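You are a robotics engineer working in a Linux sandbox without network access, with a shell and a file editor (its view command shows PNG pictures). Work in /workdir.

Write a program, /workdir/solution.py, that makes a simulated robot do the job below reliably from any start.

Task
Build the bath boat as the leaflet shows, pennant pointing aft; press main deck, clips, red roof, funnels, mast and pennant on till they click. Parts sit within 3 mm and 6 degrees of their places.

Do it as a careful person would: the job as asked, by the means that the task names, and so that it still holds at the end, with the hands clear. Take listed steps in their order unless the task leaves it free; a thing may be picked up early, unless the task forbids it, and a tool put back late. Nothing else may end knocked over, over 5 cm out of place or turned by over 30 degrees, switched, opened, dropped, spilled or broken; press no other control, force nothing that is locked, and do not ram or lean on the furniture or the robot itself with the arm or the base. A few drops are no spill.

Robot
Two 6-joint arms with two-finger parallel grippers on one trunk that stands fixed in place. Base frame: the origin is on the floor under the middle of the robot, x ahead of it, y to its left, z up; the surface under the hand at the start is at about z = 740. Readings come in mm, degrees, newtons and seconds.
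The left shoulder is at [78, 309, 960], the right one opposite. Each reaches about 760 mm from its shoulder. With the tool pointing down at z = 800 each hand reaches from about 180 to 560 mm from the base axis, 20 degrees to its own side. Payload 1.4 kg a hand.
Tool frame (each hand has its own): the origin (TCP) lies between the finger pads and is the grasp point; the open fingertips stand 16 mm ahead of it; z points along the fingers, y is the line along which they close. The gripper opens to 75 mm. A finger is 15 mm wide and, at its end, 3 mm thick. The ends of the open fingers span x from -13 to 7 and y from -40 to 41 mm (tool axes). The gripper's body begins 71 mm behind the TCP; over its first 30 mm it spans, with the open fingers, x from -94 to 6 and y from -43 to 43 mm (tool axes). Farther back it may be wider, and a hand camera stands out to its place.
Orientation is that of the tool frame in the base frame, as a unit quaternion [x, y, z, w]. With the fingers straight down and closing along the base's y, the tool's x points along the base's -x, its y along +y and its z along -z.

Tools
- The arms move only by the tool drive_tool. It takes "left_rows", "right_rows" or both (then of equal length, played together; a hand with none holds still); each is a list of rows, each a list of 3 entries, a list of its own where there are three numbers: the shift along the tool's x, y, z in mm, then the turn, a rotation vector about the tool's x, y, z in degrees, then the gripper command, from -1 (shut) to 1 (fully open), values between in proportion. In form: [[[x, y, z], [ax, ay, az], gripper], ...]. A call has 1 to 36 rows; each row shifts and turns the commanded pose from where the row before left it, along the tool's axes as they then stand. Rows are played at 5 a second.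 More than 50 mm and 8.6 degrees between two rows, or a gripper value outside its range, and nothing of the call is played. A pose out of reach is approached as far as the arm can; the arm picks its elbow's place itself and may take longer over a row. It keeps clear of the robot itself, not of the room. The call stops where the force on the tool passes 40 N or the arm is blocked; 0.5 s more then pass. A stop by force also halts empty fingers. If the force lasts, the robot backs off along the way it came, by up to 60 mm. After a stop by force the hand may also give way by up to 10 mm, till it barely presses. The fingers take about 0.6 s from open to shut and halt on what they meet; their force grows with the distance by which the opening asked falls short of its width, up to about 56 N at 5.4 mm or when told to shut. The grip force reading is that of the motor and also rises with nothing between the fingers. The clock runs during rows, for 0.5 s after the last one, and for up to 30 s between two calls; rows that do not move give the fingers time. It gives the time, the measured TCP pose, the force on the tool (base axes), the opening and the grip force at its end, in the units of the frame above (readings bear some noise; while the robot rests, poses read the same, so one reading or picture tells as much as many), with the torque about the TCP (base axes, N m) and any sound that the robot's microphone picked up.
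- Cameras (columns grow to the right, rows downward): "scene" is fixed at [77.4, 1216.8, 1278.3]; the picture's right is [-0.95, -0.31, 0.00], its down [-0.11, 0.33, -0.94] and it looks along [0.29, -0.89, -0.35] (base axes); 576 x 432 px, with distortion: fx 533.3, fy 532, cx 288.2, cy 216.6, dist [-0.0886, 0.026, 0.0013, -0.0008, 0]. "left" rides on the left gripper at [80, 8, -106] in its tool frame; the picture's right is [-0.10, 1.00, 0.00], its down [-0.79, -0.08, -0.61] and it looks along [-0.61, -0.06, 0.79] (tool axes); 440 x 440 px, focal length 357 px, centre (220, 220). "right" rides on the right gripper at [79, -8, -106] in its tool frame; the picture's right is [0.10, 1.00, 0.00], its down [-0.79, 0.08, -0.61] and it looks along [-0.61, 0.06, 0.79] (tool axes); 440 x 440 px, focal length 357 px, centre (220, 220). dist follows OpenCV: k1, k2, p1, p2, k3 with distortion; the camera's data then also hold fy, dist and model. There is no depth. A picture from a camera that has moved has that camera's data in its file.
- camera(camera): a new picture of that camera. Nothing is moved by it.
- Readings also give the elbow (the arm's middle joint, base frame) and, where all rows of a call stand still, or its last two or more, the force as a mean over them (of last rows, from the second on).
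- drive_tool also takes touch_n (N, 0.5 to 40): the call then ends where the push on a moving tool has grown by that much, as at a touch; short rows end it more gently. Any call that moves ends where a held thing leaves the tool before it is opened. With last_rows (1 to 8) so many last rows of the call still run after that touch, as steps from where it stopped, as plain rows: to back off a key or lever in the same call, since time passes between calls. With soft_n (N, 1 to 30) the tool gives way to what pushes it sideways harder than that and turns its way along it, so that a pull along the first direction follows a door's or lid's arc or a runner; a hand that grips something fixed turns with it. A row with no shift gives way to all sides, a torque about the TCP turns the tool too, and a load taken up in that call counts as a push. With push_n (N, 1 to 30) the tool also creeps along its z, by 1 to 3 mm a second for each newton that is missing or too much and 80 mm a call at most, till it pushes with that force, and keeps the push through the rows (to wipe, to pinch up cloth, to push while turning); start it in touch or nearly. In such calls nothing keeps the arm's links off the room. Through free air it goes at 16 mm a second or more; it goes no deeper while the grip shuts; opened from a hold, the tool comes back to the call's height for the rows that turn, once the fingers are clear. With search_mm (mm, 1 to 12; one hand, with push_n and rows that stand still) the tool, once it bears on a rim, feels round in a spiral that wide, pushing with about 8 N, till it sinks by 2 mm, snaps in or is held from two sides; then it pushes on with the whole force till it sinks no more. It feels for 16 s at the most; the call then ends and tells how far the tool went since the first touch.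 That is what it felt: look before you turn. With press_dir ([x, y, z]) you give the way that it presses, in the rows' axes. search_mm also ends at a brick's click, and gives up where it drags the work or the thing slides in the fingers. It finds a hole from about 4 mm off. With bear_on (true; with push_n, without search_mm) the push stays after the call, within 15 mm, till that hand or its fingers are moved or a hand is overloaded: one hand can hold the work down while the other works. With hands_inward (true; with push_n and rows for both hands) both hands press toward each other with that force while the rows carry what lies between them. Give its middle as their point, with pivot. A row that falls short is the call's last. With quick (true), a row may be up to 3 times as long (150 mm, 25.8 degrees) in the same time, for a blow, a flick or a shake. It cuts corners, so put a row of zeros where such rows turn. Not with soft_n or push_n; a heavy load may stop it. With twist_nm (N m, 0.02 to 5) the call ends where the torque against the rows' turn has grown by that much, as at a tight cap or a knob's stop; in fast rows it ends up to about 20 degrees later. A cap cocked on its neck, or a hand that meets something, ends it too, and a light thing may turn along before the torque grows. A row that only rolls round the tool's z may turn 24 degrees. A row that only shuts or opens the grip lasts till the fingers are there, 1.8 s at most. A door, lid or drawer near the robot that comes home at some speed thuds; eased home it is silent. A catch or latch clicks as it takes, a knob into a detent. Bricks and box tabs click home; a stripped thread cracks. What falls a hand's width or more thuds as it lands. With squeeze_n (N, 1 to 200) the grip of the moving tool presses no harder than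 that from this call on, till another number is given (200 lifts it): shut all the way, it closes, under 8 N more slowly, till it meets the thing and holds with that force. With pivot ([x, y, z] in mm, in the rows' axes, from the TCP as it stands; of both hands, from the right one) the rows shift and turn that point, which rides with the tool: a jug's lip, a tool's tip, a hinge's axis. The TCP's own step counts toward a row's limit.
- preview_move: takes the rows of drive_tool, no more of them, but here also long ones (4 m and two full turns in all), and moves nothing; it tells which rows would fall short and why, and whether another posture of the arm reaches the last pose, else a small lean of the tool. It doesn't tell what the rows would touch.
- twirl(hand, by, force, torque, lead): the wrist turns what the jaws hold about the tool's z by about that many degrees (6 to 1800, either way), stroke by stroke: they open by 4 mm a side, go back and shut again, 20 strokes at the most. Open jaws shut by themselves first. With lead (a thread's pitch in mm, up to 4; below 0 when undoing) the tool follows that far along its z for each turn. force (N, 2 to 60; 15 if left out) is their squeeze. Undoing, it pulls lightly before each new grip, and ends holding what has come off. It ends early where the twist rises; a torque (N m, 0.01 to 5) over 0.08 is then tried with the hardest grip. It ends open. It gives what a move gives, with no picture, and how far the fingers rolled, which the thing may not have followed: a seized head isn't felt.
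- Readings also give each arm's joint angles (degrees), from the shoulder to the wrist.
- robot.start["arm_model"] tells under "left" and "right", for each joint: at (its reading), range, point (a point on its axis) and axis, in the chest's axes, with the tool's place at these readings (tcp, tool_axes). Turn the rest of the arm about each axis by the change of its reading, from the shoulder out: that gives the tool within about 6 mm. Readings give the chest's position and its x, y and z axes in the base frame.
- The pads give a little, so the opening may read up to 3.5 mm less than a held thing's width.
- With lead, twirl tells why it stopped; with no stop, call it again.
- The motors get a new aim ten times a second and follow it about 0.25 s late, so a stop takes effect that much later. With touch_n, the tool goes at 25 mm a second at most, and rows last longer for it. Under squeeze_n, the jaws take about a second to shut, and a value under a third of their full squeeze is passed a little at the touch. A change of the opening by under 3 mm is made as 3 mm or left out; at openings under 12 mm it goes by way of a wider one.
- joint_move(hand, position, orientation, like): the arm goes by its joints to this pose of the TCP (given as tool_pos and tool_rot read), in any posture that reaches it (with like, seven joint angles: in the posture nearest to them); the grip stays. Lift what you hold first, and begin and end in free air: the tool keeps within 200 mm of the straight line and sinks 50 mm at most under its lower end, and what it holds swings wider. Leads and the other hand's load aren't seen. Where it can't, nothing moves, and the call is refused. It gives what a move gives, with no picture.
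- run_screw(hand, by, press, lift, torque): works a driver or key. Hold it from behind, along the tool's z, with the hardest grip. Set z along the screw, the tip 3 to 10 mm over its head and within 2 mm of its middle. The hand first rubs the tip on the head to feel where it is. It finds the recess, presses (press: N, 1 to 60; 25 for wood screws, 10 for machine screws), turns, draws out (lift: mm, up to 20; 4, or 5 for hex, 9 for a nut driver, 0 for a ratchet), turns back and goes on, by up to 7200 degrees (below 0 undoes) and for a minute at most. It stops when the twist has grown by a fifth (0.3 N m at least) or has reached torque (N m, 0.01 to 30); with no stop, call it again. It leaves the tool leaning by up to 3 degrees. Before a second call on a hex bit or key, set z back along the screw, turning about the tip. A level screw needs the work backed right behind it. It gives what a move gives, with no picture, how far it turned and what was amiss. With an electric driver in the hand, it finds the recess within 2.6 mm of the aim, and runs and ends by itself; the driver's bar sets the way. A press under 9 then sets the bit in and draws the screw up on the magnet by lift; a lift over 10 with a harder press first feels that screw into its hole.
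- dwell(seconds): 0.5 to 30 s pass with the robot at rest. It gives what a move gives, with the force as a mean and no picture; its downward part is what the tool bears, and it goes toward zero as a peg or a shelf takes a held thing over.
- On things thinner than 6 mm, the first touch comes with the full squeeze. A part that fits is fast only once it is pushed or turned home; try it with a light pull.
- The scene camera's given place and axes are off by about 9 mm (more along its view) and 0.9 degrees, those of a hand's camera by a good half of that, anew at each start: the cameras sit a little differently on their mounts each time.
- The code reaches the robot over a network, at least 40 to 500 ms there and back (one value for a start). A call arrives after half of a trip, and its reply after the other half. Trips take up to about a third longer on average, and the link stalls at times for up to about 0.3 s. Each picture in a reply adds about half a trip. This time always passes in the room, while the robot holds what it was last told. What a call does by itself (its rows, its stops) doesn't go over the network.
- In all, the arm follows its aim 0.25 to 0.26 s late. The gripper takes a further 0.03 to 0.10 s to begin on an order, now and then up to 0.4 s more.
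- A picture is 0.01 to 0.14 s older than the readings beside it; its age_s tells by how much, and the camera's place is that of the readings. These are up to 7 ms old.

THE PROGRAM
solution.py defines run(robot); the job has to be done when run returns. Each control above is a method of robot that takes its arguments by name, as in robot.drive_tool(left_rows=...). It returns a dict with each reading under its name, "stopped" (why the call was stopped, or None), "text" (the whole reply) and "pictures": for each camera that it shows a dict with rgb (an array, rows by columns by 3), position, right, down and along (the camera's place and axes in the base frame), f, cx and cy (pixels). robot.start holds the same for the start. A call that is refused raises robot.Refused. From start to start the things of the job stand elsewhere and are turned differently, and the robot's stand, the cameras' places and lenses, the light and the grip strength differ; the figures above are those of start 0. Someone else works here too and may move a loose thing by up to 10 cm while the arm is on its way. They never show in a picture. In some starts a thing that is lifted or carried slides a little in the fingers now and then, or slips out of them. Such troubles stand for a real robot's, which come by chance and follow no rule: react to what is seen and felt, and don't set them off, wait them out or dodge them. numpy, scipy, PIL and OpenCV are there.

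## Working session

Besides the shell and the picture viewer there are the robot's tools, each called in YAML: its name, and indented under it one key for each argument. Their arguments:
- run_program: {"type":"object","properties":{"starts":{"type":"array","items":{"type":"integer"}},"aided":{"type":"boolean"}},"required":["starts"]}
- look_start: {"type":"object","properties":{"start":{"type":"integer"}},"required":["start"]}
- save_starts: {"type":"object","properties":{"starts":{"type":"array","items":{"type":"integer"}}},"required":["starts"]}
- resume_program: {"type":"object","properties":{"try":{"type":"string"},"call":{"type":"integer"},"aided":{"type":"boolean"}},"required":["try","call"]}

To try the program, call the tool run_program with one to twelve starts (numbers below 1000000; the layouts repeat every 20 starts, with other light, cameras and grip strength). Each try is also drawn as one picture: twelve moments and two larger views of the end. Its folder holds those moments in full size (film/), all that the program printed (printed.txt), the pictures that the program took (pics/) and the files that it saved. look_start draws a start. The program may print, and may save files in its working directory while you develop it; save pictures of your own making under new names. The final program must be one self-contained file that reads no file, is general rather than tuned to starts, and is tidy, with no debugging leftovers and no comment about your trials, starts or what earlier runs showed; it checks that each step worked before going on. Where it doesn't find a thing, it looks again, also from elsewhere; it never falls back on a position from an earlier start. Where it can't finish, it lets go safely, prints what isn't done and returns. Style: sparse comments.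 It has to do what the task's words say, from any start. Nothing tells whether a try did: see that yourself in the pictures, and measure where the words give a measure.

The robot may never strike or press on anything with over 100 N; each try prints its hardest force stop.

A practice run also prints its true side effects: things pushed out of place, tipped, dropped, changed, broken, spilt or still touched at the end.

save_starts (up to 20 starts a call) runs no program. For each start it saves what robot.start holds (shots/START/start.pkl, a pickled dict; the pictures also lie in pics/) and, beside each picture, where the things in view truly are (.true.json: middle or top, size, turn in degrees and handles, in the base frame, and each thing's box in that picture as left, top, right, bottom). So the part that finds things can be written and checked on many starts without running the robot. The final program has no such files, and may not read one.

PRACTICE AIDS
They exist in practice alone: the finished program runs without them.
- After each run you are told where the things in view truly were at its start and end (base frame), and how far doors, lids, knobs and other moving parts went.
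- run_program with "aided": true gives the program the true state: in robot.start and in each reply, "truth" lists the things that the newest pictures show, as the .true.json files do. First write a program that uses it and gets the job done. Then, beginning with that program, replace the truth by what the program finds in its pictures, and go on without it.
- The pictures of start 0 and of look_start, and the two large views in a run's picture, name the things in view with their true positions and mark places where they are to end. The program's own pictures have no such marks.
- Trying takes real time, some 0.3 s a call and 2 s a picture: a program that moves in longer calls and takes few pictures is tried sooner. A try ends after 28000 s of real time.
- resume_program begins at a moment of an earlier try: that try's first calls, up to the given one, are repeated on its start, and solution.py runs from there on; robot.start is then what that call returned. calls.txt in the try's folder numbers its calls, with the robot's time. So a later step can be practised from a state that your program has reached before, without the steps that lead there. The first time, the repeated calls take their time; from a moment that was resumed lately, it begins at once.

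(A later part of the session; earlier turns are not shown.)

```bash
cd /workdir; cat src/plan.py
```

```text
from world import *


def raised(T, by):
    return pose(p=(0, 0, by)) @ T


def facing(heading, pitch):
    return rot('z', heading) @ rot('y', -pitch) @ DOWN


def box_gap(points, low, high):
    return np.maximum(np.subtract(low, points), np.subtract(points, high)).max(1)


def clearance(hand, T, points, opening, closed=None, load=None):
    """Least distance from the gripper at pose T, and from its load, to the points and to the table."""
    corners = np.array([[5.1, 3, 16], [-2.7, 3, 16], [8, 4, 13], [-94, 30, -60], [12, 30, -60]]) + [0, opening / 2, 0]
    lens = apply(hand.mount, np.array([[x, y, z] for x in (-26, 26) for y in (-26, 26) for z in (-30, 5)]))
    gaps = [apply(T, np.vstack([corners, corners * [1, -1, 1], lens]))[:, 2].min() - TRAY]
    if load is not None:
        gaps.append(apply(T @ load.local, load.shape.V)[:, 2].min() - TRAY)
    p = apply(inv(T), points[points[:, 2] > min(gaps) + TRAY - 30])
    if len(p):
        x, y, z = p[:, 0], np.abs(p[:, 1]), p[:, 2]
        far, outer = np.interp(z, FINGER[:, 0], FINGER[:, 2]), np.interp(z, FINGER[:, 0], FINGER[:, 4])
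        inner = (opening if closed is None else closed) / 2
        gaps.append(np.max([z - 16, x - 8.5, (far - x) * 0.74, inner - y, (y - opening / 2 - outer) * 0.95], 0).min())
        gaps.append(box_gap(p, (-94, -65, -200), (12, 65, -60)).min())
        gaps.append(box_gap(apply(inv(hand.mount), p), (-26, -26, -30), (26, 26, 5)).min())
        if load is not None:
            gaps.append(box_gap(apply(inv(load.local), p), load.shape.V.min(0), load.shape.V.max(0)).min())
    return min(gaps)


def obstacles(world, without=(), near=None):
    things = [t for t in world.known() if t not in without and not isinstance(t.parent, Hand)]
    points = np.vstack([world.stands] + [apply(t.pose, t.shape.skin) for t in things])
    return points if near is None else points[norm(points - near[:3, 3]) < 190]


def margin(hand, T):
    return posture(hand.side, hand.reading_for(T))[2]


def bearing(side, point):
    x, y = np.subtract(point[:2], BASES[side][:2])
    return np.degrees(np.arctan2(y, x))


def sweep(side, start, end):
    """Poses from one to the other, on an arc about the arm's base and without a turn past the wrist's stop."""
    base = BASES[side]

    def polar(T):
        x, y, z = T[:3, 3] - base
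        heading = bearing(side, T[:3, 3])
        R = rot('z', -heading) @ T[:3, :3] @ DOWN
        lean = Rotation.from_matrix(R @ rot('z', -yaw_of(R))).as_rotvec(degrees=True)
        return np.r_[np.hypot(x, y), z, heading, yaw_of(R), lean]

    def cartesian(q):
        R = Rotation.from_rotvec(q[4:], degrees=True).as_matrix() @ rot('z', q[3]) @ DOWN
        return at(*base, q[2]) @ pose(R, (q[0], 0, q[1]))

    a, b = polar(start), polar(end)
    n = int(max(norm(start[:3, 3] - end[:3, 3]) / 30, norm((b - a)[3:]) / 12)) + 1
    return [cartesian(a + (b - a) * k / n) for k in range(1, n + 1)]


def within_reach(hand, T):
    """The pose, leaned about the fingertips as far as the arm needs."""
    tip, best = apply(T, FINGERTIP), (-np.inf, T)
    heading = rot('z', bearing(hand.side, tip))
    for lean in (0, 4, -4, 8, -8, 14, -14, 20, 28, 36, 45):
        R = heading @ rot('y', -lean) @ heading.T
        leaned = pose(R, tip - R @ tip) @ T
        best = max(best, (margin(hand, leaned), leaned), key=lambda option: option[0])
        if best[0] > 4:
            break
    return best[1]


def route(world, hand, goal, load=None, opening=75):
    """Up, over and down, as low as keeps the hand and its load clear of everything."""
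    points = obstacles(world)
    for height in np.arange(min(hand.pose[2, 3], goal[2, 3]), 1000, 12):
        start, end = (raised(T, max(height - T[2, 3], 0)) for T in (hand.pose, goal))
        path = [start] + sweep(hand.side, start, end)
        if all(clearance(hand, T, points, opening, 0, load) > 12 for T in path):
            path = [within_reach(hand, T) for T in path]
            if all(clearance(hand, T, points, opening, 0, load) > 10 for T in path):
                break
    return [path[0], *path, path[-1], goal] if path[-1][2, 3] > goal[2, 3] + 3 else [path[0], *path[:-1], goal]


def viewpoint(world, hand, spot, distance=270, turn=0, load=None):
    """A pose from which a spot shows just below the fingers, or None."""
    heading = bearing(hand.side, spot) + turn
    points = obstacles(world)
    for pitch in range(10, 50, 5):
        R = facing(heading, pitch)
        T = pose(R, spot - R @ apply(hand.mount, distance * unit(np.array([0, -0.32, 1]))))
        if margin(hand, T) > 10 and clearance(hand, T, points, 75, 0, load) > 20:
            return T
    return None


class Grasp:
    def __init__(self, hand, hold, width, opening, spin, cost):
        self.hand, self.hold, self.width, self.opening, self.spin, self.cost = hand, hold, width, opening, spin, cost


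def plan_grasp(world, thing, goal, spins=(0,)):
    """The best way for either hand to hold a thing both where it is and where it is to go."""
    ends = thing.pose, goal
    others = [obstacles(world, [thing], T) for T in ends]
    options = []
    for rank, (point, width, headings) in enumerate(GRIPS[thing.kind]):
        for heading, pitch, hand in product(headings, range(-5, 50, 5), world.hands.values()):
            R = facing(heading, pitch)
            hold = pose(R, point - R @ FINGERTIP)
            room = posture(hand.side, thing.pose @ hold)[2]
            for spin in spins if room > 0 else ():
                least = min(room, posture(hand.side, goal @ at(yaw=spin) @ hold)[2])
                if least > 0:
                    cost = rank + abs(pitch - 8) / 15 + 75 / (least + 4) + abs(spin) / 60
                    options.append(Grasp(hand, hold, width, min(width + 14, 75), spin, cost))
    best = None
    for grasp in sorted(options, key=lambda g: g.cost):
        if best and grasp.cost > best.cost:
            break
        tools = thing.pose @ grasp.hold, goal @ at(yaw=grasp.spin) @ grasp.hold
        if min(margin(grasp.hand, raised(T, by)) for T in tools for by in (0, 45)) < 5:
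            continue
        gap = min(clearance(grasp.hand, raised(T, by), points, grasp.opening, grasp.width - 3) + 5 * (by > 0)
                  for T, points in zip(tools, others) for by in (0, 20))
        grasp.cost += 0.6 * max(6 - gap, 0)
        grasp.gap = gap
        if gap > 0.5 and (best is None or grasp.cost < best.cost):
            best = grasp
    return best
```

```bash
cd /workdir; cat src/job.py
```

```text
from plan import *

SHUT = -1.0
BERTH = at(325, 15, TABLE, -90)
SURVEY = {'right': [(450, -330), (600, -330), (600, -190), (450, -190)],
          'left': [(450, 430), (600, 420), (600, 290), (450, 290), (520, 80)]}
FARTHER = {'right': [(380, -80), (560, -60), (680, -250), (520, -450), (330, -420), (300, -230)],
           'left': [(620, 120), (680, 350), (540, 540), (340, 500), (310, 300), (380, 120)]}


class Mishap(Exception):
    pass


def grip_for(opening):
    return float(np.clip(opening / 37.5 - 1, -1, 1))


class Builder:
    def __init__(self, robot):
        self.robot, self.world = robot, World()
        self.world.note(robot.start)
        self.reply = robot.start
        self.grips = {side: 1.0 for side in self.world.hands}
        self.named = {'hull': self.world.hull}
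        self.aims, self.clicked, self.steadying, self.grasp = {}, False, None, None

    def load(self, hand):
        return next((thing for thing in self.world.things if thing.parent is hand), None)

    def other(self, hand):
        return next(other for other in self.world.hands.values() if other is not hand)

    def drive(self, hand, path=(), grip=None, step=40, rest=0, touching=False):
        """Move through true poses in straight lines, then stand still for some rows.

        In free air a move starts from the reading; after a touch it starts from where the arm was aimed."""
        if grip is not None:
            self.grips[hand.side] = grip
        grip, rows, here = self.grips[hand.side], [], self.aims.pop(hand.side, hand.read)
        for target in map(hand.reading_for, path):
            move = untwist(inv(here) @ target)
            n = int(max(norm(move[:3]) / step, norm(move[3:]) / 8)) + 1
            shift = move[:3] / n
            for _ in range(n):
                rows.append([shift.tolist(), (move[3:] / n).tolist(), grip])
                shift = shift @ twist(move / n)[:3, :3]
            here = target
        rows += [[[0, 0, 0], [0, 0, 0], grip]] * max(rest, not rows)
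        for k in range(0, len(rows), 36):
            before = hand.pose
            self.reply = self.robot.drive_tool(**{hand.side + '_rows': rows[k:k + 36]})
            self.world.note(self.reply)
            self.clicked |= 'snap' in self.reply.get('heard', '')
            self.check_hold(hand, before)
            if self.reply['stopped']:
                return False
        if touching:
            self.aims[hand.side] = here
        return True

    def check_hold(self, hand, before):
        load = self.load(hand)
        if load and (hand.opening < self.grasp.width - 6 or 'left' in (self.reply['stopped'] or '')):
            spot = load.pose[:3, 3]
            self.world.put(load, TABLE_TOP, at(*spot[:2], TRAY, yaw_of(load.pose)), LOOSE)
            load.lost = True
            raise Mishap(f'the {load.kind} slipped out of the fingers')

    def force(self, hand):
        return np.array(self.reply.get(hand.side + '_mean force', self.reply[hand.side + '_contact_force']))

    def settle(self, hand, target, point=FINGERTIP, tolerance=0.6, tries=5):
        for _ in range(tries):
            miss = apply(target, point) - apply(hand.pose, point)
            if norm(untwist(inv(hand.pose) @ target)[3:]) > 1.0:
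                self.drive(hand, [target])
            elif norm(miss * [1, 1, 0.4]) > tolerance:
                self.drive(hand, [pose(p=0.7 * miss) @ hand.pose])
            else:
                break

    def travel(self, hand, goal, grip=None):
        for _ in range(3):
            load = self.load(hand)
            self.drive(hand, route(self.world, hand, goal, load, hand.opening if load else 75), grip, 35 if load else 45)
            if norm(untwist(inv(hand.pose) @ goal) * [1, 1, 1, 2, 2, 2]) < 15:
                return
            self.drive(hand, rest=4)
        raise Mishap(f'the {hand.side} arm does not get to its goal')

    def picture(self, hand):
        return self.robot.camera(camera=hand.side)['pictures'][hand.side]

    def look(self, hand, suspect=None):
        view = View(self.world, hand, self.picture(hand)['rgb'])
        view.follow_all(suspect)
        for thing in self.world.things:
            if thing in view.seen:
                thing.lost = False
            elif thing in view.missed and thing.parent is TABLE_TOP:
                thing.lost = True
        view.search([thing for thing in self.world.things if thing.lost])
        return view

    def calibrate(self, hand):
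        self.drive(hand, sweep(hand.side, hand.pose, pose(facing(0, -10), (300, BASES[hand.side][1], 900))))
        shots = []
        for grip in (-1.0, 0.0, 1.0):
            self.drive(hand, grip=grip, rest=1)
            shots.append((self.picture(hand), hand.opening))
        given = shots[-1][0]
        axes = Rotation.from_matrix(np.c_[given['right'], given['down'], given['along']]).as_matrix()
        hand.mount, score = find_mount(inv(hand.read) @ pose(axes, given['position']),
                                       [(Picture(shot['rgb']), opening) for shot, opening in shots])
        return score

    def park(self, hand):
        if self.steadying is hand:
            self.steadying = None
            self.drive(hand, [raised(hand.pose, 35)], step=12)
        goal = pose(facing(0, 5), (300, 1.25 * BASES[hand.side][1], 930))
        if norm(hand.pose[:3, 3] - goal[:3, 3]) > 20:
            self.travel(hand, goal, None if self.load(hand) else 1.0)

    def peer(self, hand, spot, distance=270, turn=0):
        T = viewpoint(self.world, hand, np.array([*spot[:2], TRAY]), distance, turn, self.load(hand))
        if T is not None:
            self.park(self.other(hand))
            self.travel(hand, T, None if self.load(hand) else 1.0)
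            self.look(hand)

    def find(self, thing):
        """Look for a thing round the place where it was last, then over the whole table."""
        x, y = thing.pose[:2, 3] if thing.parent else (500, 0)
        near = [(x + dx, y + dy) for dx, dy in ((0, 0), (0, 80), (0, -80), (80, 0), (-80, 0))]
        rest = [spot for spots in (SURVEY, FARTHER) for side in spots for spot in spots[side]]
        for spot in near + sorted(rest, key=lambda spot: np.hypot(spot[0] - x, spot[1] - y)):
            if not thing.lost:
                return
            self.peer(self.world.hands['left' if spot[1] > 40 else 'right'], spot)
        if thing.lost:
            raise Mishap(f'the {thing.kind} is not to be seen')

    def take(self, thing, grasp):
        hand, planned = grasp.hand, thing.pose
        self.travel(hand, raised(thing.pose @ grasp.hold, 45), 1.0)
        if thing not in self.look(hand, thing).seen:
            thing.lost = True
        if thing.lost or norm(apply(thing.pose, thing.shape.centre) - apply(planned, thing.shape.centre)) > 12:
            raise Mishap(f'the {thing.kind} is not where it was')
        self.drive(hand, [raised(thing.pose @ grasp.hold, 25)], grip_for(grasp.opening), rest=1)
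        self.drive(hand, [thing.pose @ grasp.hold], step=12)
        self.look(hand, thing)
        if norm((thing.pose @ grasp.hold - hand.pose)[:3, 3]) < 9:
            self.settle(hand, thing.pose @ grasp.hold, tolerance=1.0)
            self.drive(hand, grip=SHUT, rest=4)
        if not -4.5 < hand.opening - grasp.width < 2:
            self.drive(hand, grip=grip_for(grasp.opening), rest=3)
            self.drive(hand, [raised(hand.pose, 45)], step=15)
            raise Mishap(f'the fingers missed the {thing.kind}')
        local = inv(hand.pose) @ thing.pose
        point = apply(grasp.hold, FINGERTIP)
        across = local[:3, :3] @ grasp.hold[:3, 1]
        tip = apply(local, point)
        R = Rotation.align_vectors([[0, 1, 0]], [across])[0].as_matrix() @ local[:3, :3]
        self.world.put(thing, hand, hand.pose @ pose(R, tip * [1, 0, 1] - R @ point),
                       (0.5, 0.3, 0.5, 0.8, 1.0, 0.8), hand.pose @ at(*FINGERTIP))
        self.grasp, thing.placed, thing.lost = grasp, False, False

    def release(self, hand, thing, parent, T, sigma):
        self.world.put(thing, parent, T, sigma)
        self.drive(hand, grip=grip_for(self.grasp.opening), rest=3, touching=True)
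        self.drive(hand, [raised(hand.pose, 45)], step=15)

    def berth(self):
        hull = self.world.hull
        self.find(hull)
        grasp = plan_grasp(self.world, hull, BERTH)
        if grasp is None:
            raise Mishap('the hull is out of reach')
        hand = grasp.hand
        self.park(self.other(hand))
        self.take(hull, grasp)
        midway = at(BERTH[0, 3] + 15, hull.pose[1, 3], TABLE, yaw_of(hull.pose))
        self.drive(hand, [raised(T @ inv(hull.local), 1.5) for T in (hull.pose, midway, BERTH)], step=20)
        self.release(hand, hull, TABLE_TOP, at(*hull.pose[:2, 3], TABLE, yaw_of(hull.pose)), (5, 5, 0.3, 0.2, 0.2, 3))
        self.look(hand)
        if hull.lost or norm((hull.pose - BERTH)[:3, 3]) > 25:
            raise Mishap('the hull is not at its berth')

    def steady(self, hand):
        """Hold the bow down, so that pressing on the stern's forks does not tip the boat."""
        def tool(lift):
            R = facing(0, 5)
            return pose(R, apply(self.named['deck'].pose, (65, 0, 4.3 + lift)) - R @ FINGERTIP)

        self.travel(hand, tool(40), 1.0)
        self.look(hand)
        self.drive(hand, [tool(10)], SHUT, step=10, rest=2)
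        self.settle(hand, tool(8), tolerance=1.5)
        self.drive(hand, [tool(-8)], step=4, rest=2, touching=True)
        self.steadying = hand

    def fetch(self, thing, step):
        name, kind, base, place, depth, clicks = step
        self.find(thing)
        spins = (0,) if kind in SYMMETRY or 'sailor' in kind else (0, 30, -30, 60, -60)
        if kind == 'wheel':
            ups = [thing.local @ pose(rot('y', a)) for a in range(0, 360, 60)]
            thing.local = max(ups, key=lambda T: T[2, 2])
        grasp = plan_grasp(self.world, thing, self.named[base].pose @ at(*place), spins)
        if grasp is None:
            raise Mishap(f'there is no way to grip the {name}')
        hand = grasp.hand
        if self.steadying is hand:
            self.park(hand)
        if kind != 'clip':
            self.park(self.other(hand))
        elif not self.steadying:
            self.steady(self.other(hand))
        self.take(thing, grasp)
        self.drive(hand, [raised(hand.pose, 30)], step=12)
        self.look(hand)

    def insert(self, thing, step):
        name, kind, base, place, depth, clicks = step
        world, support, hand = self.world, self.named[base], thing.parent

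        def goal():
            return support.pose @ at(*place, self.grasp.spin)

        def tool(lift):
            return raised(goal(), lift) @ inv(thing.local)

        def height():
            return thing.pose[2, 3] - goal()[2, 3]

        self.travel(hand, tool(depth + 18))
        if world.hull not in self.look(hand).seen:
            raise Mishap('the boat is not where it was')
        self.drive(hand, [tool(depth + 4)], step=10)
        self.look(hand)
        self.clicked = False
        for k in range(10):
            shift = pose(p=0.5 * np.sqrt(max(k - 1, 0)) * rot('z', 137.5 * k)[0])
            self.settle(hand, shift @ tool(depth + 2.2), thing.local[:3, 3], 0.5, 5)
            start = raised(hand.pose, -height())
            self.drive(hand, [raised(start, max(depth - 6, -3))], step=3, rest=1, touching=True)
            if height() < depth - 2:
                self.drive(hand, [raised(start, -3)], step=4, rest=2, touching=True)
                break
            self.drive(hand, [shift @ tool(depth + 3)], step=5)
            self.look(hand)
        self.look(hand)
        for deeper in range(6, 28, 3) if clicks else ():
            if self.clicked or self.force(hand)[2] > 33:
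                break
            self.drive(hand, [raised(start, -deeper)], step=3, rest=2, touching=True)
        self.drive(hand, [raised(start, -0.5)], step=5, rest=1, touching=True)
        self.release(hand, thing, support, goal(), (0.7, 0.7, 1, 0.7, 0.7, 1))
        thing.placed, self.named[name] = True, thing
        world.doubt(world.hull, (1.5, 1.5, 0, 0, 0, 1))
        self.drive(hand, grip=1.0)
        self.look(hand, thing)

    def fit_part(self, step):
        spare = [thing for thing in self.world.things if thing.kind == step[1] and not thing.placed]
        thing = min(spare, key=lambda thing: thing.lost)
        if not isinstance(thing.parent, Hand):
            self.fetch(thing, step)
        self.insert(thing, step)

    def persist(self, action, *arguments):
        for _ in range(4):
            try:
                return action(*arguments)
            except Mishap as mishap:
                print(mishap)

    def build(self):
        world = self.world
        for hand in world.hands.values():
            self.calibrate(hand)
        for side, spots in SURVEY.items():
            for spot in spots:
                self.peer(world.hands[side], spot)
        world.stands = np.vstack([world.stands] + [apply(at(*t.pose[:3, 3], yaw_of(t.pose)), CRADLE.skin)
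                                                   for t in world.known() if t.kind == 'wheel'])
        self.persist(self.berth)
        self.assemble()

    def assemble(self):
        for step in STEPS:
            if step[0] not in self.named and step[2] in self.named:
                self.persist(self.fit_part, step)
        for hand in self.world.hands.values():
            self.park(hand)


def run(robot):
    Builder(robot).build()
```

```bash
cd /workdir; cat dev/hook.py dev/mk.py dev/dbg.py dev/p.py dev/v.py; cat dev/t8.py; cat dev/tr.py
```

```text
# ---- debug hooks (dev only)
import pickle, time as _time, traceback, os, sys, zlib
np.set_printoptions(precision=1, suppress=True, linewidth=200, sign=' ')
LOG = []; PUSH = []; NOTES = []
CALLS = [0]
_out = open('debug.txt', 'w')
def say(*a):
    print(*a, file=_out); _out.flush()
_print = print
def print(*a, **k):
    if 'file' in k: return _print(*a, **k)
    NOTES.append('%d %s' % (CALLS[0], ' '.join(map(str, a)))); say('!!!!!', CALLS[0], *a)
def _rel(b, hand):
    t = b.load(hand)
    st = getattr(b, 'dbg_step', None)
    if t and st and t.kind == st[1] and st[2] in b.named:
        T = inv(b.named[st[2]].pose @ at(*st[3])) @ t.pose
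        if norm(T[:3, 3]) < 60:
            return 'rel %s' % np.r_[T[:3, 3], Rotation.from_matrix(T[:3, :3]).as_euler('zyx', degrees=True)[::-1]]
    return ''
TRUTH = []
class _Robot:
    def __init__(s, r): s.r = r; s.start = r.start; s.Refused = r.Refused
    def __getattr__(s, k):
        f = getattr(s.r, k)
        def g(**kw):
            CALLS[0] += 1
            r = f(**kw)
            if r.get('truth') and k == 'camera': TRUTH.append((CALLS[0], r['truth']))
            return r
        return g
_drive, _look, _pic = Builder.drive, Builder.look, Builder.picture
def drive(self, hand, path=(), grip=None, *a, **kw):
    path = list(path); p0 = hand.pose
    try:
        return _drive(self, hand, path, grip, *a, **kw)
    finally:
        r = self.reply; s = hand.side
        if s in self.aims: PUSH.append((s, self.aims[s], hand.read, self.force(hand), r[s + '_wrist_torque'], CALLS[0]))
        say('%4d  %s d%s e%s F%s o%.1f %s %s %s %s' % (CALLS[0], s[0], (hand.pose[:3, 3] - p0[:3, 3]), (hand.pose[:3, 3] - path[-1][:3, 3]) if path else '', np.array(r[s + '_contact_force']).round().astype(int), r[s + '_opening'],
          'T' if kw.get('touching') else '', _rel(self, hand), 'stopped:' + r['stopped'][:150] if r['stopped'] else '', {k: v for k, v in r.items() if not k.startswith(('left', 'right', 'chest', 'text', 'time_s', 'stopped', 'pictures', 'truth'))} or ''))
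        if r['stopped']: NOTES.append('%d stop %s' % (CALLS[0], r['stopped'][:50]))
_log = open('log.pkl', 'wb')
def flush():
    if LOG and LOG[-1]: pickle.dump(LOG[-1], _log); _log.flush(); LOG[-1] = None
def picture(self, hand):
    p = _pic(self, hand); flush()
    LOG.append(dict(call=CALLS[0], side=hand.side, rgb=cv2.imencode('.png', p['rgb'])[1], before=zlib.compress(pickle.dumps(self.world), 1)))
    return p
def look(self, hand, *a, **kw):
    t0 = _time.process_time(); load = self.load(hand); l0 = load.local if load else None; w = self.world
    lost = {t for t in w.things if t.lost}; old = {t: t.pose for t in w.known()}
    v = _look(self, hand, *a, **kw)
    LOG[-1].update(things={t.key: (t.kind, t.pose) for t in w.known()}, C=hand.pose @ hand.mount, mount=hand.mount, opening=hand.opening, seen={t.key: f.score for t, f in v.seen.items()}, missed=[t.key for t in v.missed],
                   step=getattr(self, 'dbg_step', None), read=hand.read, held=[t.key for t in w.things if t.parent is hand], warmth=np.median(hand.warmth), suspect=a[0].key if a and a[0] else None)
    slip = untwist(inv(at(*FINGERTIP)) @ load.local @ inv(l0) @ at(*FINGERTIP)) if load and load.parent is hand else None
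    moved = ['%s%s' % (t.key, (t.pose - old[t])[:3, 3]) for t in v.seen if t in old and t.parent is TABLE_TOP and norm((t.pose - old[t])[:3, 3]) > 8]
    say('%4d LOOK#%d %s %s MISS%s %s %s %s %s %.1fs' % (CALLS[0], len(LOG) - 1, hand.side[0], ' '.join('%s:%d' % (t.key.split()[0][:5], f.score * 100) for t, f in v.seen.items()), [t.key for t in v.missed],
        'slip%s' % slip if slip is not None else '', _rel(self, hand), 'FOUND%s' % [t.key for t in lost if not t.lost] if any(not t.lost for t in lost) else '', 'MOVED%s' % moved if moved else '', _time.process_time() - t0))
    if slip is not None and norm(slip) > 2.5: NOTES.append('%d slip %s %s' % (CALLS[0], load.kind, slip))
    if moved and CALLS[0] > 45: NOTES.append('%d moved %s' % (CALLS[0], moved))
    return v
Builder.drive, Builder.look, Builder.picture = drive, look, picture
_fit = Builder.fit_part
def fit_part(self, step, *a, **kw):
    if step[0] == STOP_AT: raise KeyboardInterrupt
    self.dbg_step = step
    pickle.dump({k: v for k, v in self.__dict__.items() if k != 'robot'}, open('ck_%d.pkl' % CALLS[0], 'wb'))
    say('=====', step[0], 'call', CALLS[0], 't', self.reply['time_s'])
    r = _fit(self, step, *a, **kw)
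    if step[0] in self.named:
        e = untwist(inv(at(*step[3])) @ self.named[step[0]].local)
        say('   PLACED', step[0], e, 'click', self.clicked, 'hull', self.world.hull.pose[:3, 3], round(yaw_of(self.world.hull.pose), 1))
        if step[5] and not self.clicked: NOTES.append('%d NO CLICK %s' % (CALLS[0], step[0]))
        if norm(e[:3]) > 2.2: NOTES.append('%d off %s %s' % (CALLS[0], step[0], e))
    return r
Builder.fit_part = fit_part
_plan = plan_grasp
def plan_grasp(world, thing, *a, **kw):
    t0 = _time.process_time(); g = _plan(world, thing, *a, **kw)
    if g: say('   grasp', thing.key, g.hand.side, 'yaw', round(yaw_of((thing.pose @ g.hold)[:3, :3] @ DOWN)), 'pitch', round(180 - tilt_of(g.hold)), 'spin', g.spin, 'at', apply(g.hold, FINGERTIP), 'gap %.1f' % g.gap, 'thing', thing.pose[:3, 3], round(yaw_of(thing.pose), 1), 'tilt %.0f' % tilt_of(thing.pose), '%.1fs' % (_time.process_time() - t0))
    else: say('   grasp NONE', thing.key, thing.pose[:3, 3])
    return g
_berth = Builder.berth
def berth(self, *a, **k):
    if STOP_AT == 'berth': raise KeyboardInterrupt
    return _berth(self, *a, **k)
Builder.berth = berth
def run(robot):
    b = Builder(_Robot(robot)); t0 = _time.time()
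    try:
        if RESUME:
            b.__dict__.update(pickle.load(open(RESUME, 'rb'))); CALLS[0] = int(RESUME.split('_')[-1][:-4])
            b.world.note(robot.start)
            experiment(b) if 'experiment' in globals() else b.assemble()
        else:
            b.build()
    except KeyboardInterrupt:
        pass
    except Exception:
        print(traceback.format_exc()[-700:])
    flush(); pickle.dump(PUSH, open('push.pkl', 'wb')); pickle.dump(TRUTH, open('truth.pkl', 'wb'))
    _print('\n'.join(NOTES[:25])); _print('named', len(b.named), 'calls', CALLS[0], 'looks', len(LOG), 'real', _time.strftime('%H:%M:%S', _time.gmtime(t0)), '%.0f' % (_time.time() - t0), 'cpu %.0f' % _time.process_time())
"""mk.py [final] [stop=name] [resume=path] [exp=file] : builds ../solution.py"""
import sys,re
a=dict(x.split('=',1) if '=' in x else (x,1) for x in sys.argv[1:])
mods=['geo','vis','parts','kin','world','plan','job']
out=''
for m in mods:
    s=open(f'/workdir/src/{m}.py').read()
    s=re.sub(r'^from (%s) import \*\n'%'|'.join(mods),'',s,flags=re.M).strip('\n')
    out+=s+'\n\n\n'
out=out.rstrip('\n')+'\n'
if 'final' not in a:
    out+=f"\nSTOP_AT={a.get('stop')!r}\nRESUME={a.get('resume')!r}\nSAVE_WORLD={'save' in a}\n"+open('/workdir/dev/hook.py').read()
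    out+='''
import sys as _sys, types as _types
_m = _types.ModuleType('solmod'); _m.__dict__.update(globals()); _sys.modules['solmod'] = _m
for _c in [v for v in list(globals().values()) if isinstance(v, type) and v.__module__ == Builder.__module__]: _c.__module__ = 'solmod'
Frame.__reduce__ = lambda s: 'TABLE_TOP'
Thing.__getstate__ = lambda s: {k: v for k, v in s.__dict__.items() if k != 'shape'}
Thing.__setstate__ = lambda s, d: s.__dict__.update(d, shape=SHAPES[d['kind']])
'''
    if 'exp' in a: out+=open(a['exp']).read()
open('/workdir/solution.py','w').write(out)
compile(out,'solution.py','exec')
from world import *
def campose(pic):
    R = np.c_[pic['right'], pic['down'], pic['along']]
    return pose(Rotation.from_matrix(R).as_matrix(), pic['position'])
def draw_scene(scene, rgb, sc=2, seen=(), missed=(), crop=None):
    im = cv2.resize(rgb, None, fx=sc, fy=sc, interpolation=cv2.INTER_CUBIC)
    for k, (sh, T) in scene.items():
        if k == 'gripper' and sc < 2: continue
        s = visible_edges(k, scene, np.zeros(3), 1.5/sc, 1.0)
        q = np.clip(np.round((project(apply(T, s['P']))+.5)*sc-.5).astype(int), 0, 440*sc-1)
        dark = COLOURS[sh.colours[0]] in ('finger','red','pink','black','brown','blue','orange')
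        im[q[:,1], q[:,0]] = (255,0,0) if k in missed and not dark else (255,255,0) if k in missed else ((0,255,255) if dark else (255,0,255)) if k in seen else (128,128,255)
    im = im[::-1, ::-1]
    if crop: x,y,h = crop; x=int(np.clip(x,h,440-h)); y=int(np.clip(y,h,440-h)); im = im[(y-h)*sc:(y+h)*sc, (x-h)*sc:(x+h)*sc]
    return np.ascontiguousarray(im)
def draw(v, rgb, sc=2, crop=None):
    return draw_scene(v.scene(), rgb, sc, [t.key for t in v.seen], [t.key for t in v.missed], crop)
def montage(ims, cols, out, size=None):
    if size: ims = [cv2.resize(np.ascontiguousarray(i), (size,size), interpolation=cv2.INTER_AREA if i.shape[0]>size else cv2.INTER_LINEAR) for i in ims]
    h = max(i.shape[0] for i in ims); w = max(i.shape[1] for i in ims)
    W = np.zeros((h*((len(ims)+cols-1)//cols), w*min(cols,len(ims)), 3), np.uint8)
    for k, i in enumerate(ims): W[k//cols*h:k//cols*h+i.shape[0], k%cols*w:k%cols*w+i.shape[1]] = i
    cv2.imwrite(out, W[..., ::-1])

import pickle,glob,zlib,sys,types
def load_log(run):
    f=open(glob.glob(f'/workdir/runs/{run}*/log.pkl' if '_' not in run else f'/workdir/runs/{run}/log.pkl')[0],'rb'); L=[]
    try:
        while True:
            x=pickle.load(f); L+=x if isinstance(x,list) else [x]
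    except (EOFError,pickle.UnpicklingError): return L
import world as _w
sys.modules['solmod']=_w
Thing.__setstate__=lambda s,d: s.__dict__.update(d,shape=SHAPES[d['kind']])
def world_before(l): return pickle.loads(zlib.decompress(l['before']))
"""p.py run [from-pattern] [to-pattern] [all]: compact view of a printed log"""
import sys,glob,re
f=glob.glob(f'/workdir/runs/{sys.argv[1]}'+('' if '_' in sys.argv[1] else '*')+'/debug.txt')[0]; a=sys.argv[2:]; full='all' in a; a=[x for x in a if x!='all']
on=not a
for l in open(f):
    l=l.rstrip()
    if not on and re.search(a[0],l): on=True
    elif on and len(a)>1 and re.search(a[1],l): break
    if not on or not l: continue
    if not full and re.match(r' *\d+  [lr] d',l) and ' T ' not in l+' ' and 'heard' not in l and 'stopped' not in l: continue
    print(re.sub(r'\[ ','[',re.sub(r' +',' ',l)).replace('MISS[] ','')[:230])
"""v.py run looks... [s=size] [c=cols] [z=x,y,half] [raw] : montage of logged looks"""
import sys; sys.path.insert(0,'/workdir/src'); sys.path.insert(0,'/workdir/dev')
import pickle,glob
from dbg import *
o=dict(x.split('=') if '=' in x else (x,1) for x in sys.argv[2:] if not x[0].isdigit()); ids=[]
for x in sys.argv[2:]:
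    if x[0].isdigit(): ids+=list(range(int(x.split('-')[0]),int(x.split('-')[-1])+1))
L=load_log(sys.argv[1]); ims=[]
crop=tuple(map(int,o['z'].split(','))) if 'z' in o else None
for i in ids:
    l=L[i]; rgb=cv2.imdecode(l['rgb'],1); scene={}
    if 'C' in l and 'raw' not in o: scene={'gripper':(gripper_shape(l['opening']),inv(l['mount'])),**{k:(SHAPES[kind],inv(l['C'])@T) for k,(kind,T) in l['things'].items()}}
    size=int(o.get('s',380)); im=draw_scene(scene,rgb,max(1,round(size/(2*crop[2] if crop else 440))),l.get('seen',()),l.get('missed',()),crop)
    im=cv2.resize(im,(size,size),interpolation=cv2.INTER_AREA); cv2.putText(im,str(i),(4,18),0,.6,(255,255,0),2); ims.append(im)
montage(ims,int(o.get('c',4)),'/tmp/m.png')
"""t8.py runs... : single-view detection over the survey looks, against the known layout"""
import sys; sys.path.insert(0,'/workdir/src'); sys.path.insert(0,'/workdir/dev')
import collections,time,os
from dbg import *
opt=dict(a.split('=') for a in sys.argv[1:] if '=' in a); runs=sorted(os.path.basename(d) for a in sys.argv[1:] if '=' not in a for d in glob.glob(f'/workdir/runs/{a}*' if '_' not in a else f'/workdir/runs/{a}'))
NOM=[('motor',423,365),('ballast',423,450),('deck',627,363),('wheel',450,272),('clip',530,385),('clip',530,325),('cabin',500,450),('sun deck',645,-170),('life ring',570,-340),('wheelhouse',645,-265),('roof',645,-340),('orange sailor',423,-245),('green sailor',423,-160),('blue sailor',423,-330),('mast',570,-275),('funnel',570,-150),('funnel',570,-210),('pennant',495,-310),('crown',495,-150),('crown',495,-210)]
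def layout(run):
    T={}
    for call,L in pickle.load(open(f'/workdir/runs/{run}/truth.pkl','rb')):
        for t in (L['things'] if isinstance(L,dict) else L):
            if call<36: T.setdefault(t['name'],t)
    h=T['boat hull']; out=[('hull',at(*h['centre'][:2],TABLE,h['yaw']))]
    F={s:at(*T[n]['centre'][:2],0,T[n]['yaw']+90)@at(-x,-y) for s,n,x,y in ((1,'clockwork motor',423,365),(-1,'life ring',570,-340))}
    return out+[(k,F[np.sign(y)]@at(x,y,STAND_HEIGHT.get(k,TRAY),-90)) for k,x,y in NOM]
def one(run):
    truth=layout(run); res=[]; t0=time.process_time()
    for i,l in enumerate(load_log(run)[:15]):
        if 'C' not in l: continue
        B=world_before(l); W=World(); h=W.hands[l['side']]; b=B.hands[l['side']]
        h.read=h.pose=b.read; h.mount=b.mount; h.opening=b.opening; h.warmth=b.warmth
        v=View(W,h,cv2.imdecode(l['rgb'],1)); v.search(W.things)
        C=inv(l['C']); scene={'gripper':v.gripper,**{str(j):(SHAPES[k],C@T) for j,(k,T) in enumerate(truth)}}; used=set()
        for j,(k,T) in enumerate(truth):
            X=apply(C@T,SHAPES[k].skin[::len(SHAPES[k].skin)//60]); uv=project(X); share=(in_frame(uv)&(cast(uv,{a:b for a,b in scene.items() if a!=str(j)})[0]>X[:,2]-2)).mean()
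            hit=[t for t in v.seen if t.kind==k and norm((t.pose-T)[:2,3])<35 and abs(wrap(yaw_of(t.pose)-yaw_of(T),SYMMETRY.get(k,1)))<12]; used|=set(hit)
            if hit or share>(0.55 if SHAPES[k].radius>100 else 0.85): res.append((run,i,k,'ok' if hit else 'miss',v.seen[hit[0]].score if hit else 0))
        res+=[(run,i,t.kind,'false',v.seen[t].score,t.pose[:2,3].round()) for t in v.seen if t not in used]
    return res,time.process_time()-t0
if __name__=='__main__':
    from multiprocessing import Pool
    out=Pool(2).map(one,runs); R=[r for o,_ in out for r in o]; by=collections.defaultdict(list)
    for r in R: by[r[2]].append(r)
    for k,rs in sorted(by.items()):
        ok=[r[4] for r in rs if r[3]=='ok']; ms=[f"{r[0][-2:].strip('t')}:{r[1]}" for r in rs if r[3]=='miss']
        print('%-14s ok %3d (p5 %.2f p50 %.2f) miss %2d %s'%(k,len(ok),*np.percentile(ok or [0],[5,50]),len(ms),' '.join(ms[:12])), *['FALSE %s:%d %.2f %s'%(r[0][-2:],r[1],r[4],r[5]) for r in rs if r[3]=='false'][:5])
    print('miss',sum(r[3]=='miss' for r in R),'false',sum(r[3]=='false' for r in R),'ok',sum(r[3]=='ok' for r in R),'cpu/run %.0f'%np.mean([t for _,t in out]))
"""tr.py run [name-regex] : true moves of things over a run (aided runs)"""
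import sys,glob,pickle,re,numpy as np
T=pickle.load(open(f'/workdir/runs/{sys.argv[1]}/truth.pkl','rb')); pat=sys.argv[2] if len(sys.argv)>2 else '.'; thr=float(sys.argv[3]) if len(sys.argv)>3 else 2.5
last={}
for call,L in T:
    L=L['things'] if isinstance(L,dict) else L
    for t in L:
        if not re.search(pat,t['name']): continue
        c=np.array(t['centre']); v=np.r_[c,t['yaw'],t['tilt']]; olds=last.setdefault(t['name'],[])
        if not any(np.abs(o-v).max()<=thr for o in olds): print(call,t['name'],v.astype(int)); olds.append(v); del olds[:-3]
```

```bash
cd /workdir; python3 dev/mk.py
```

```text
(no output)
```

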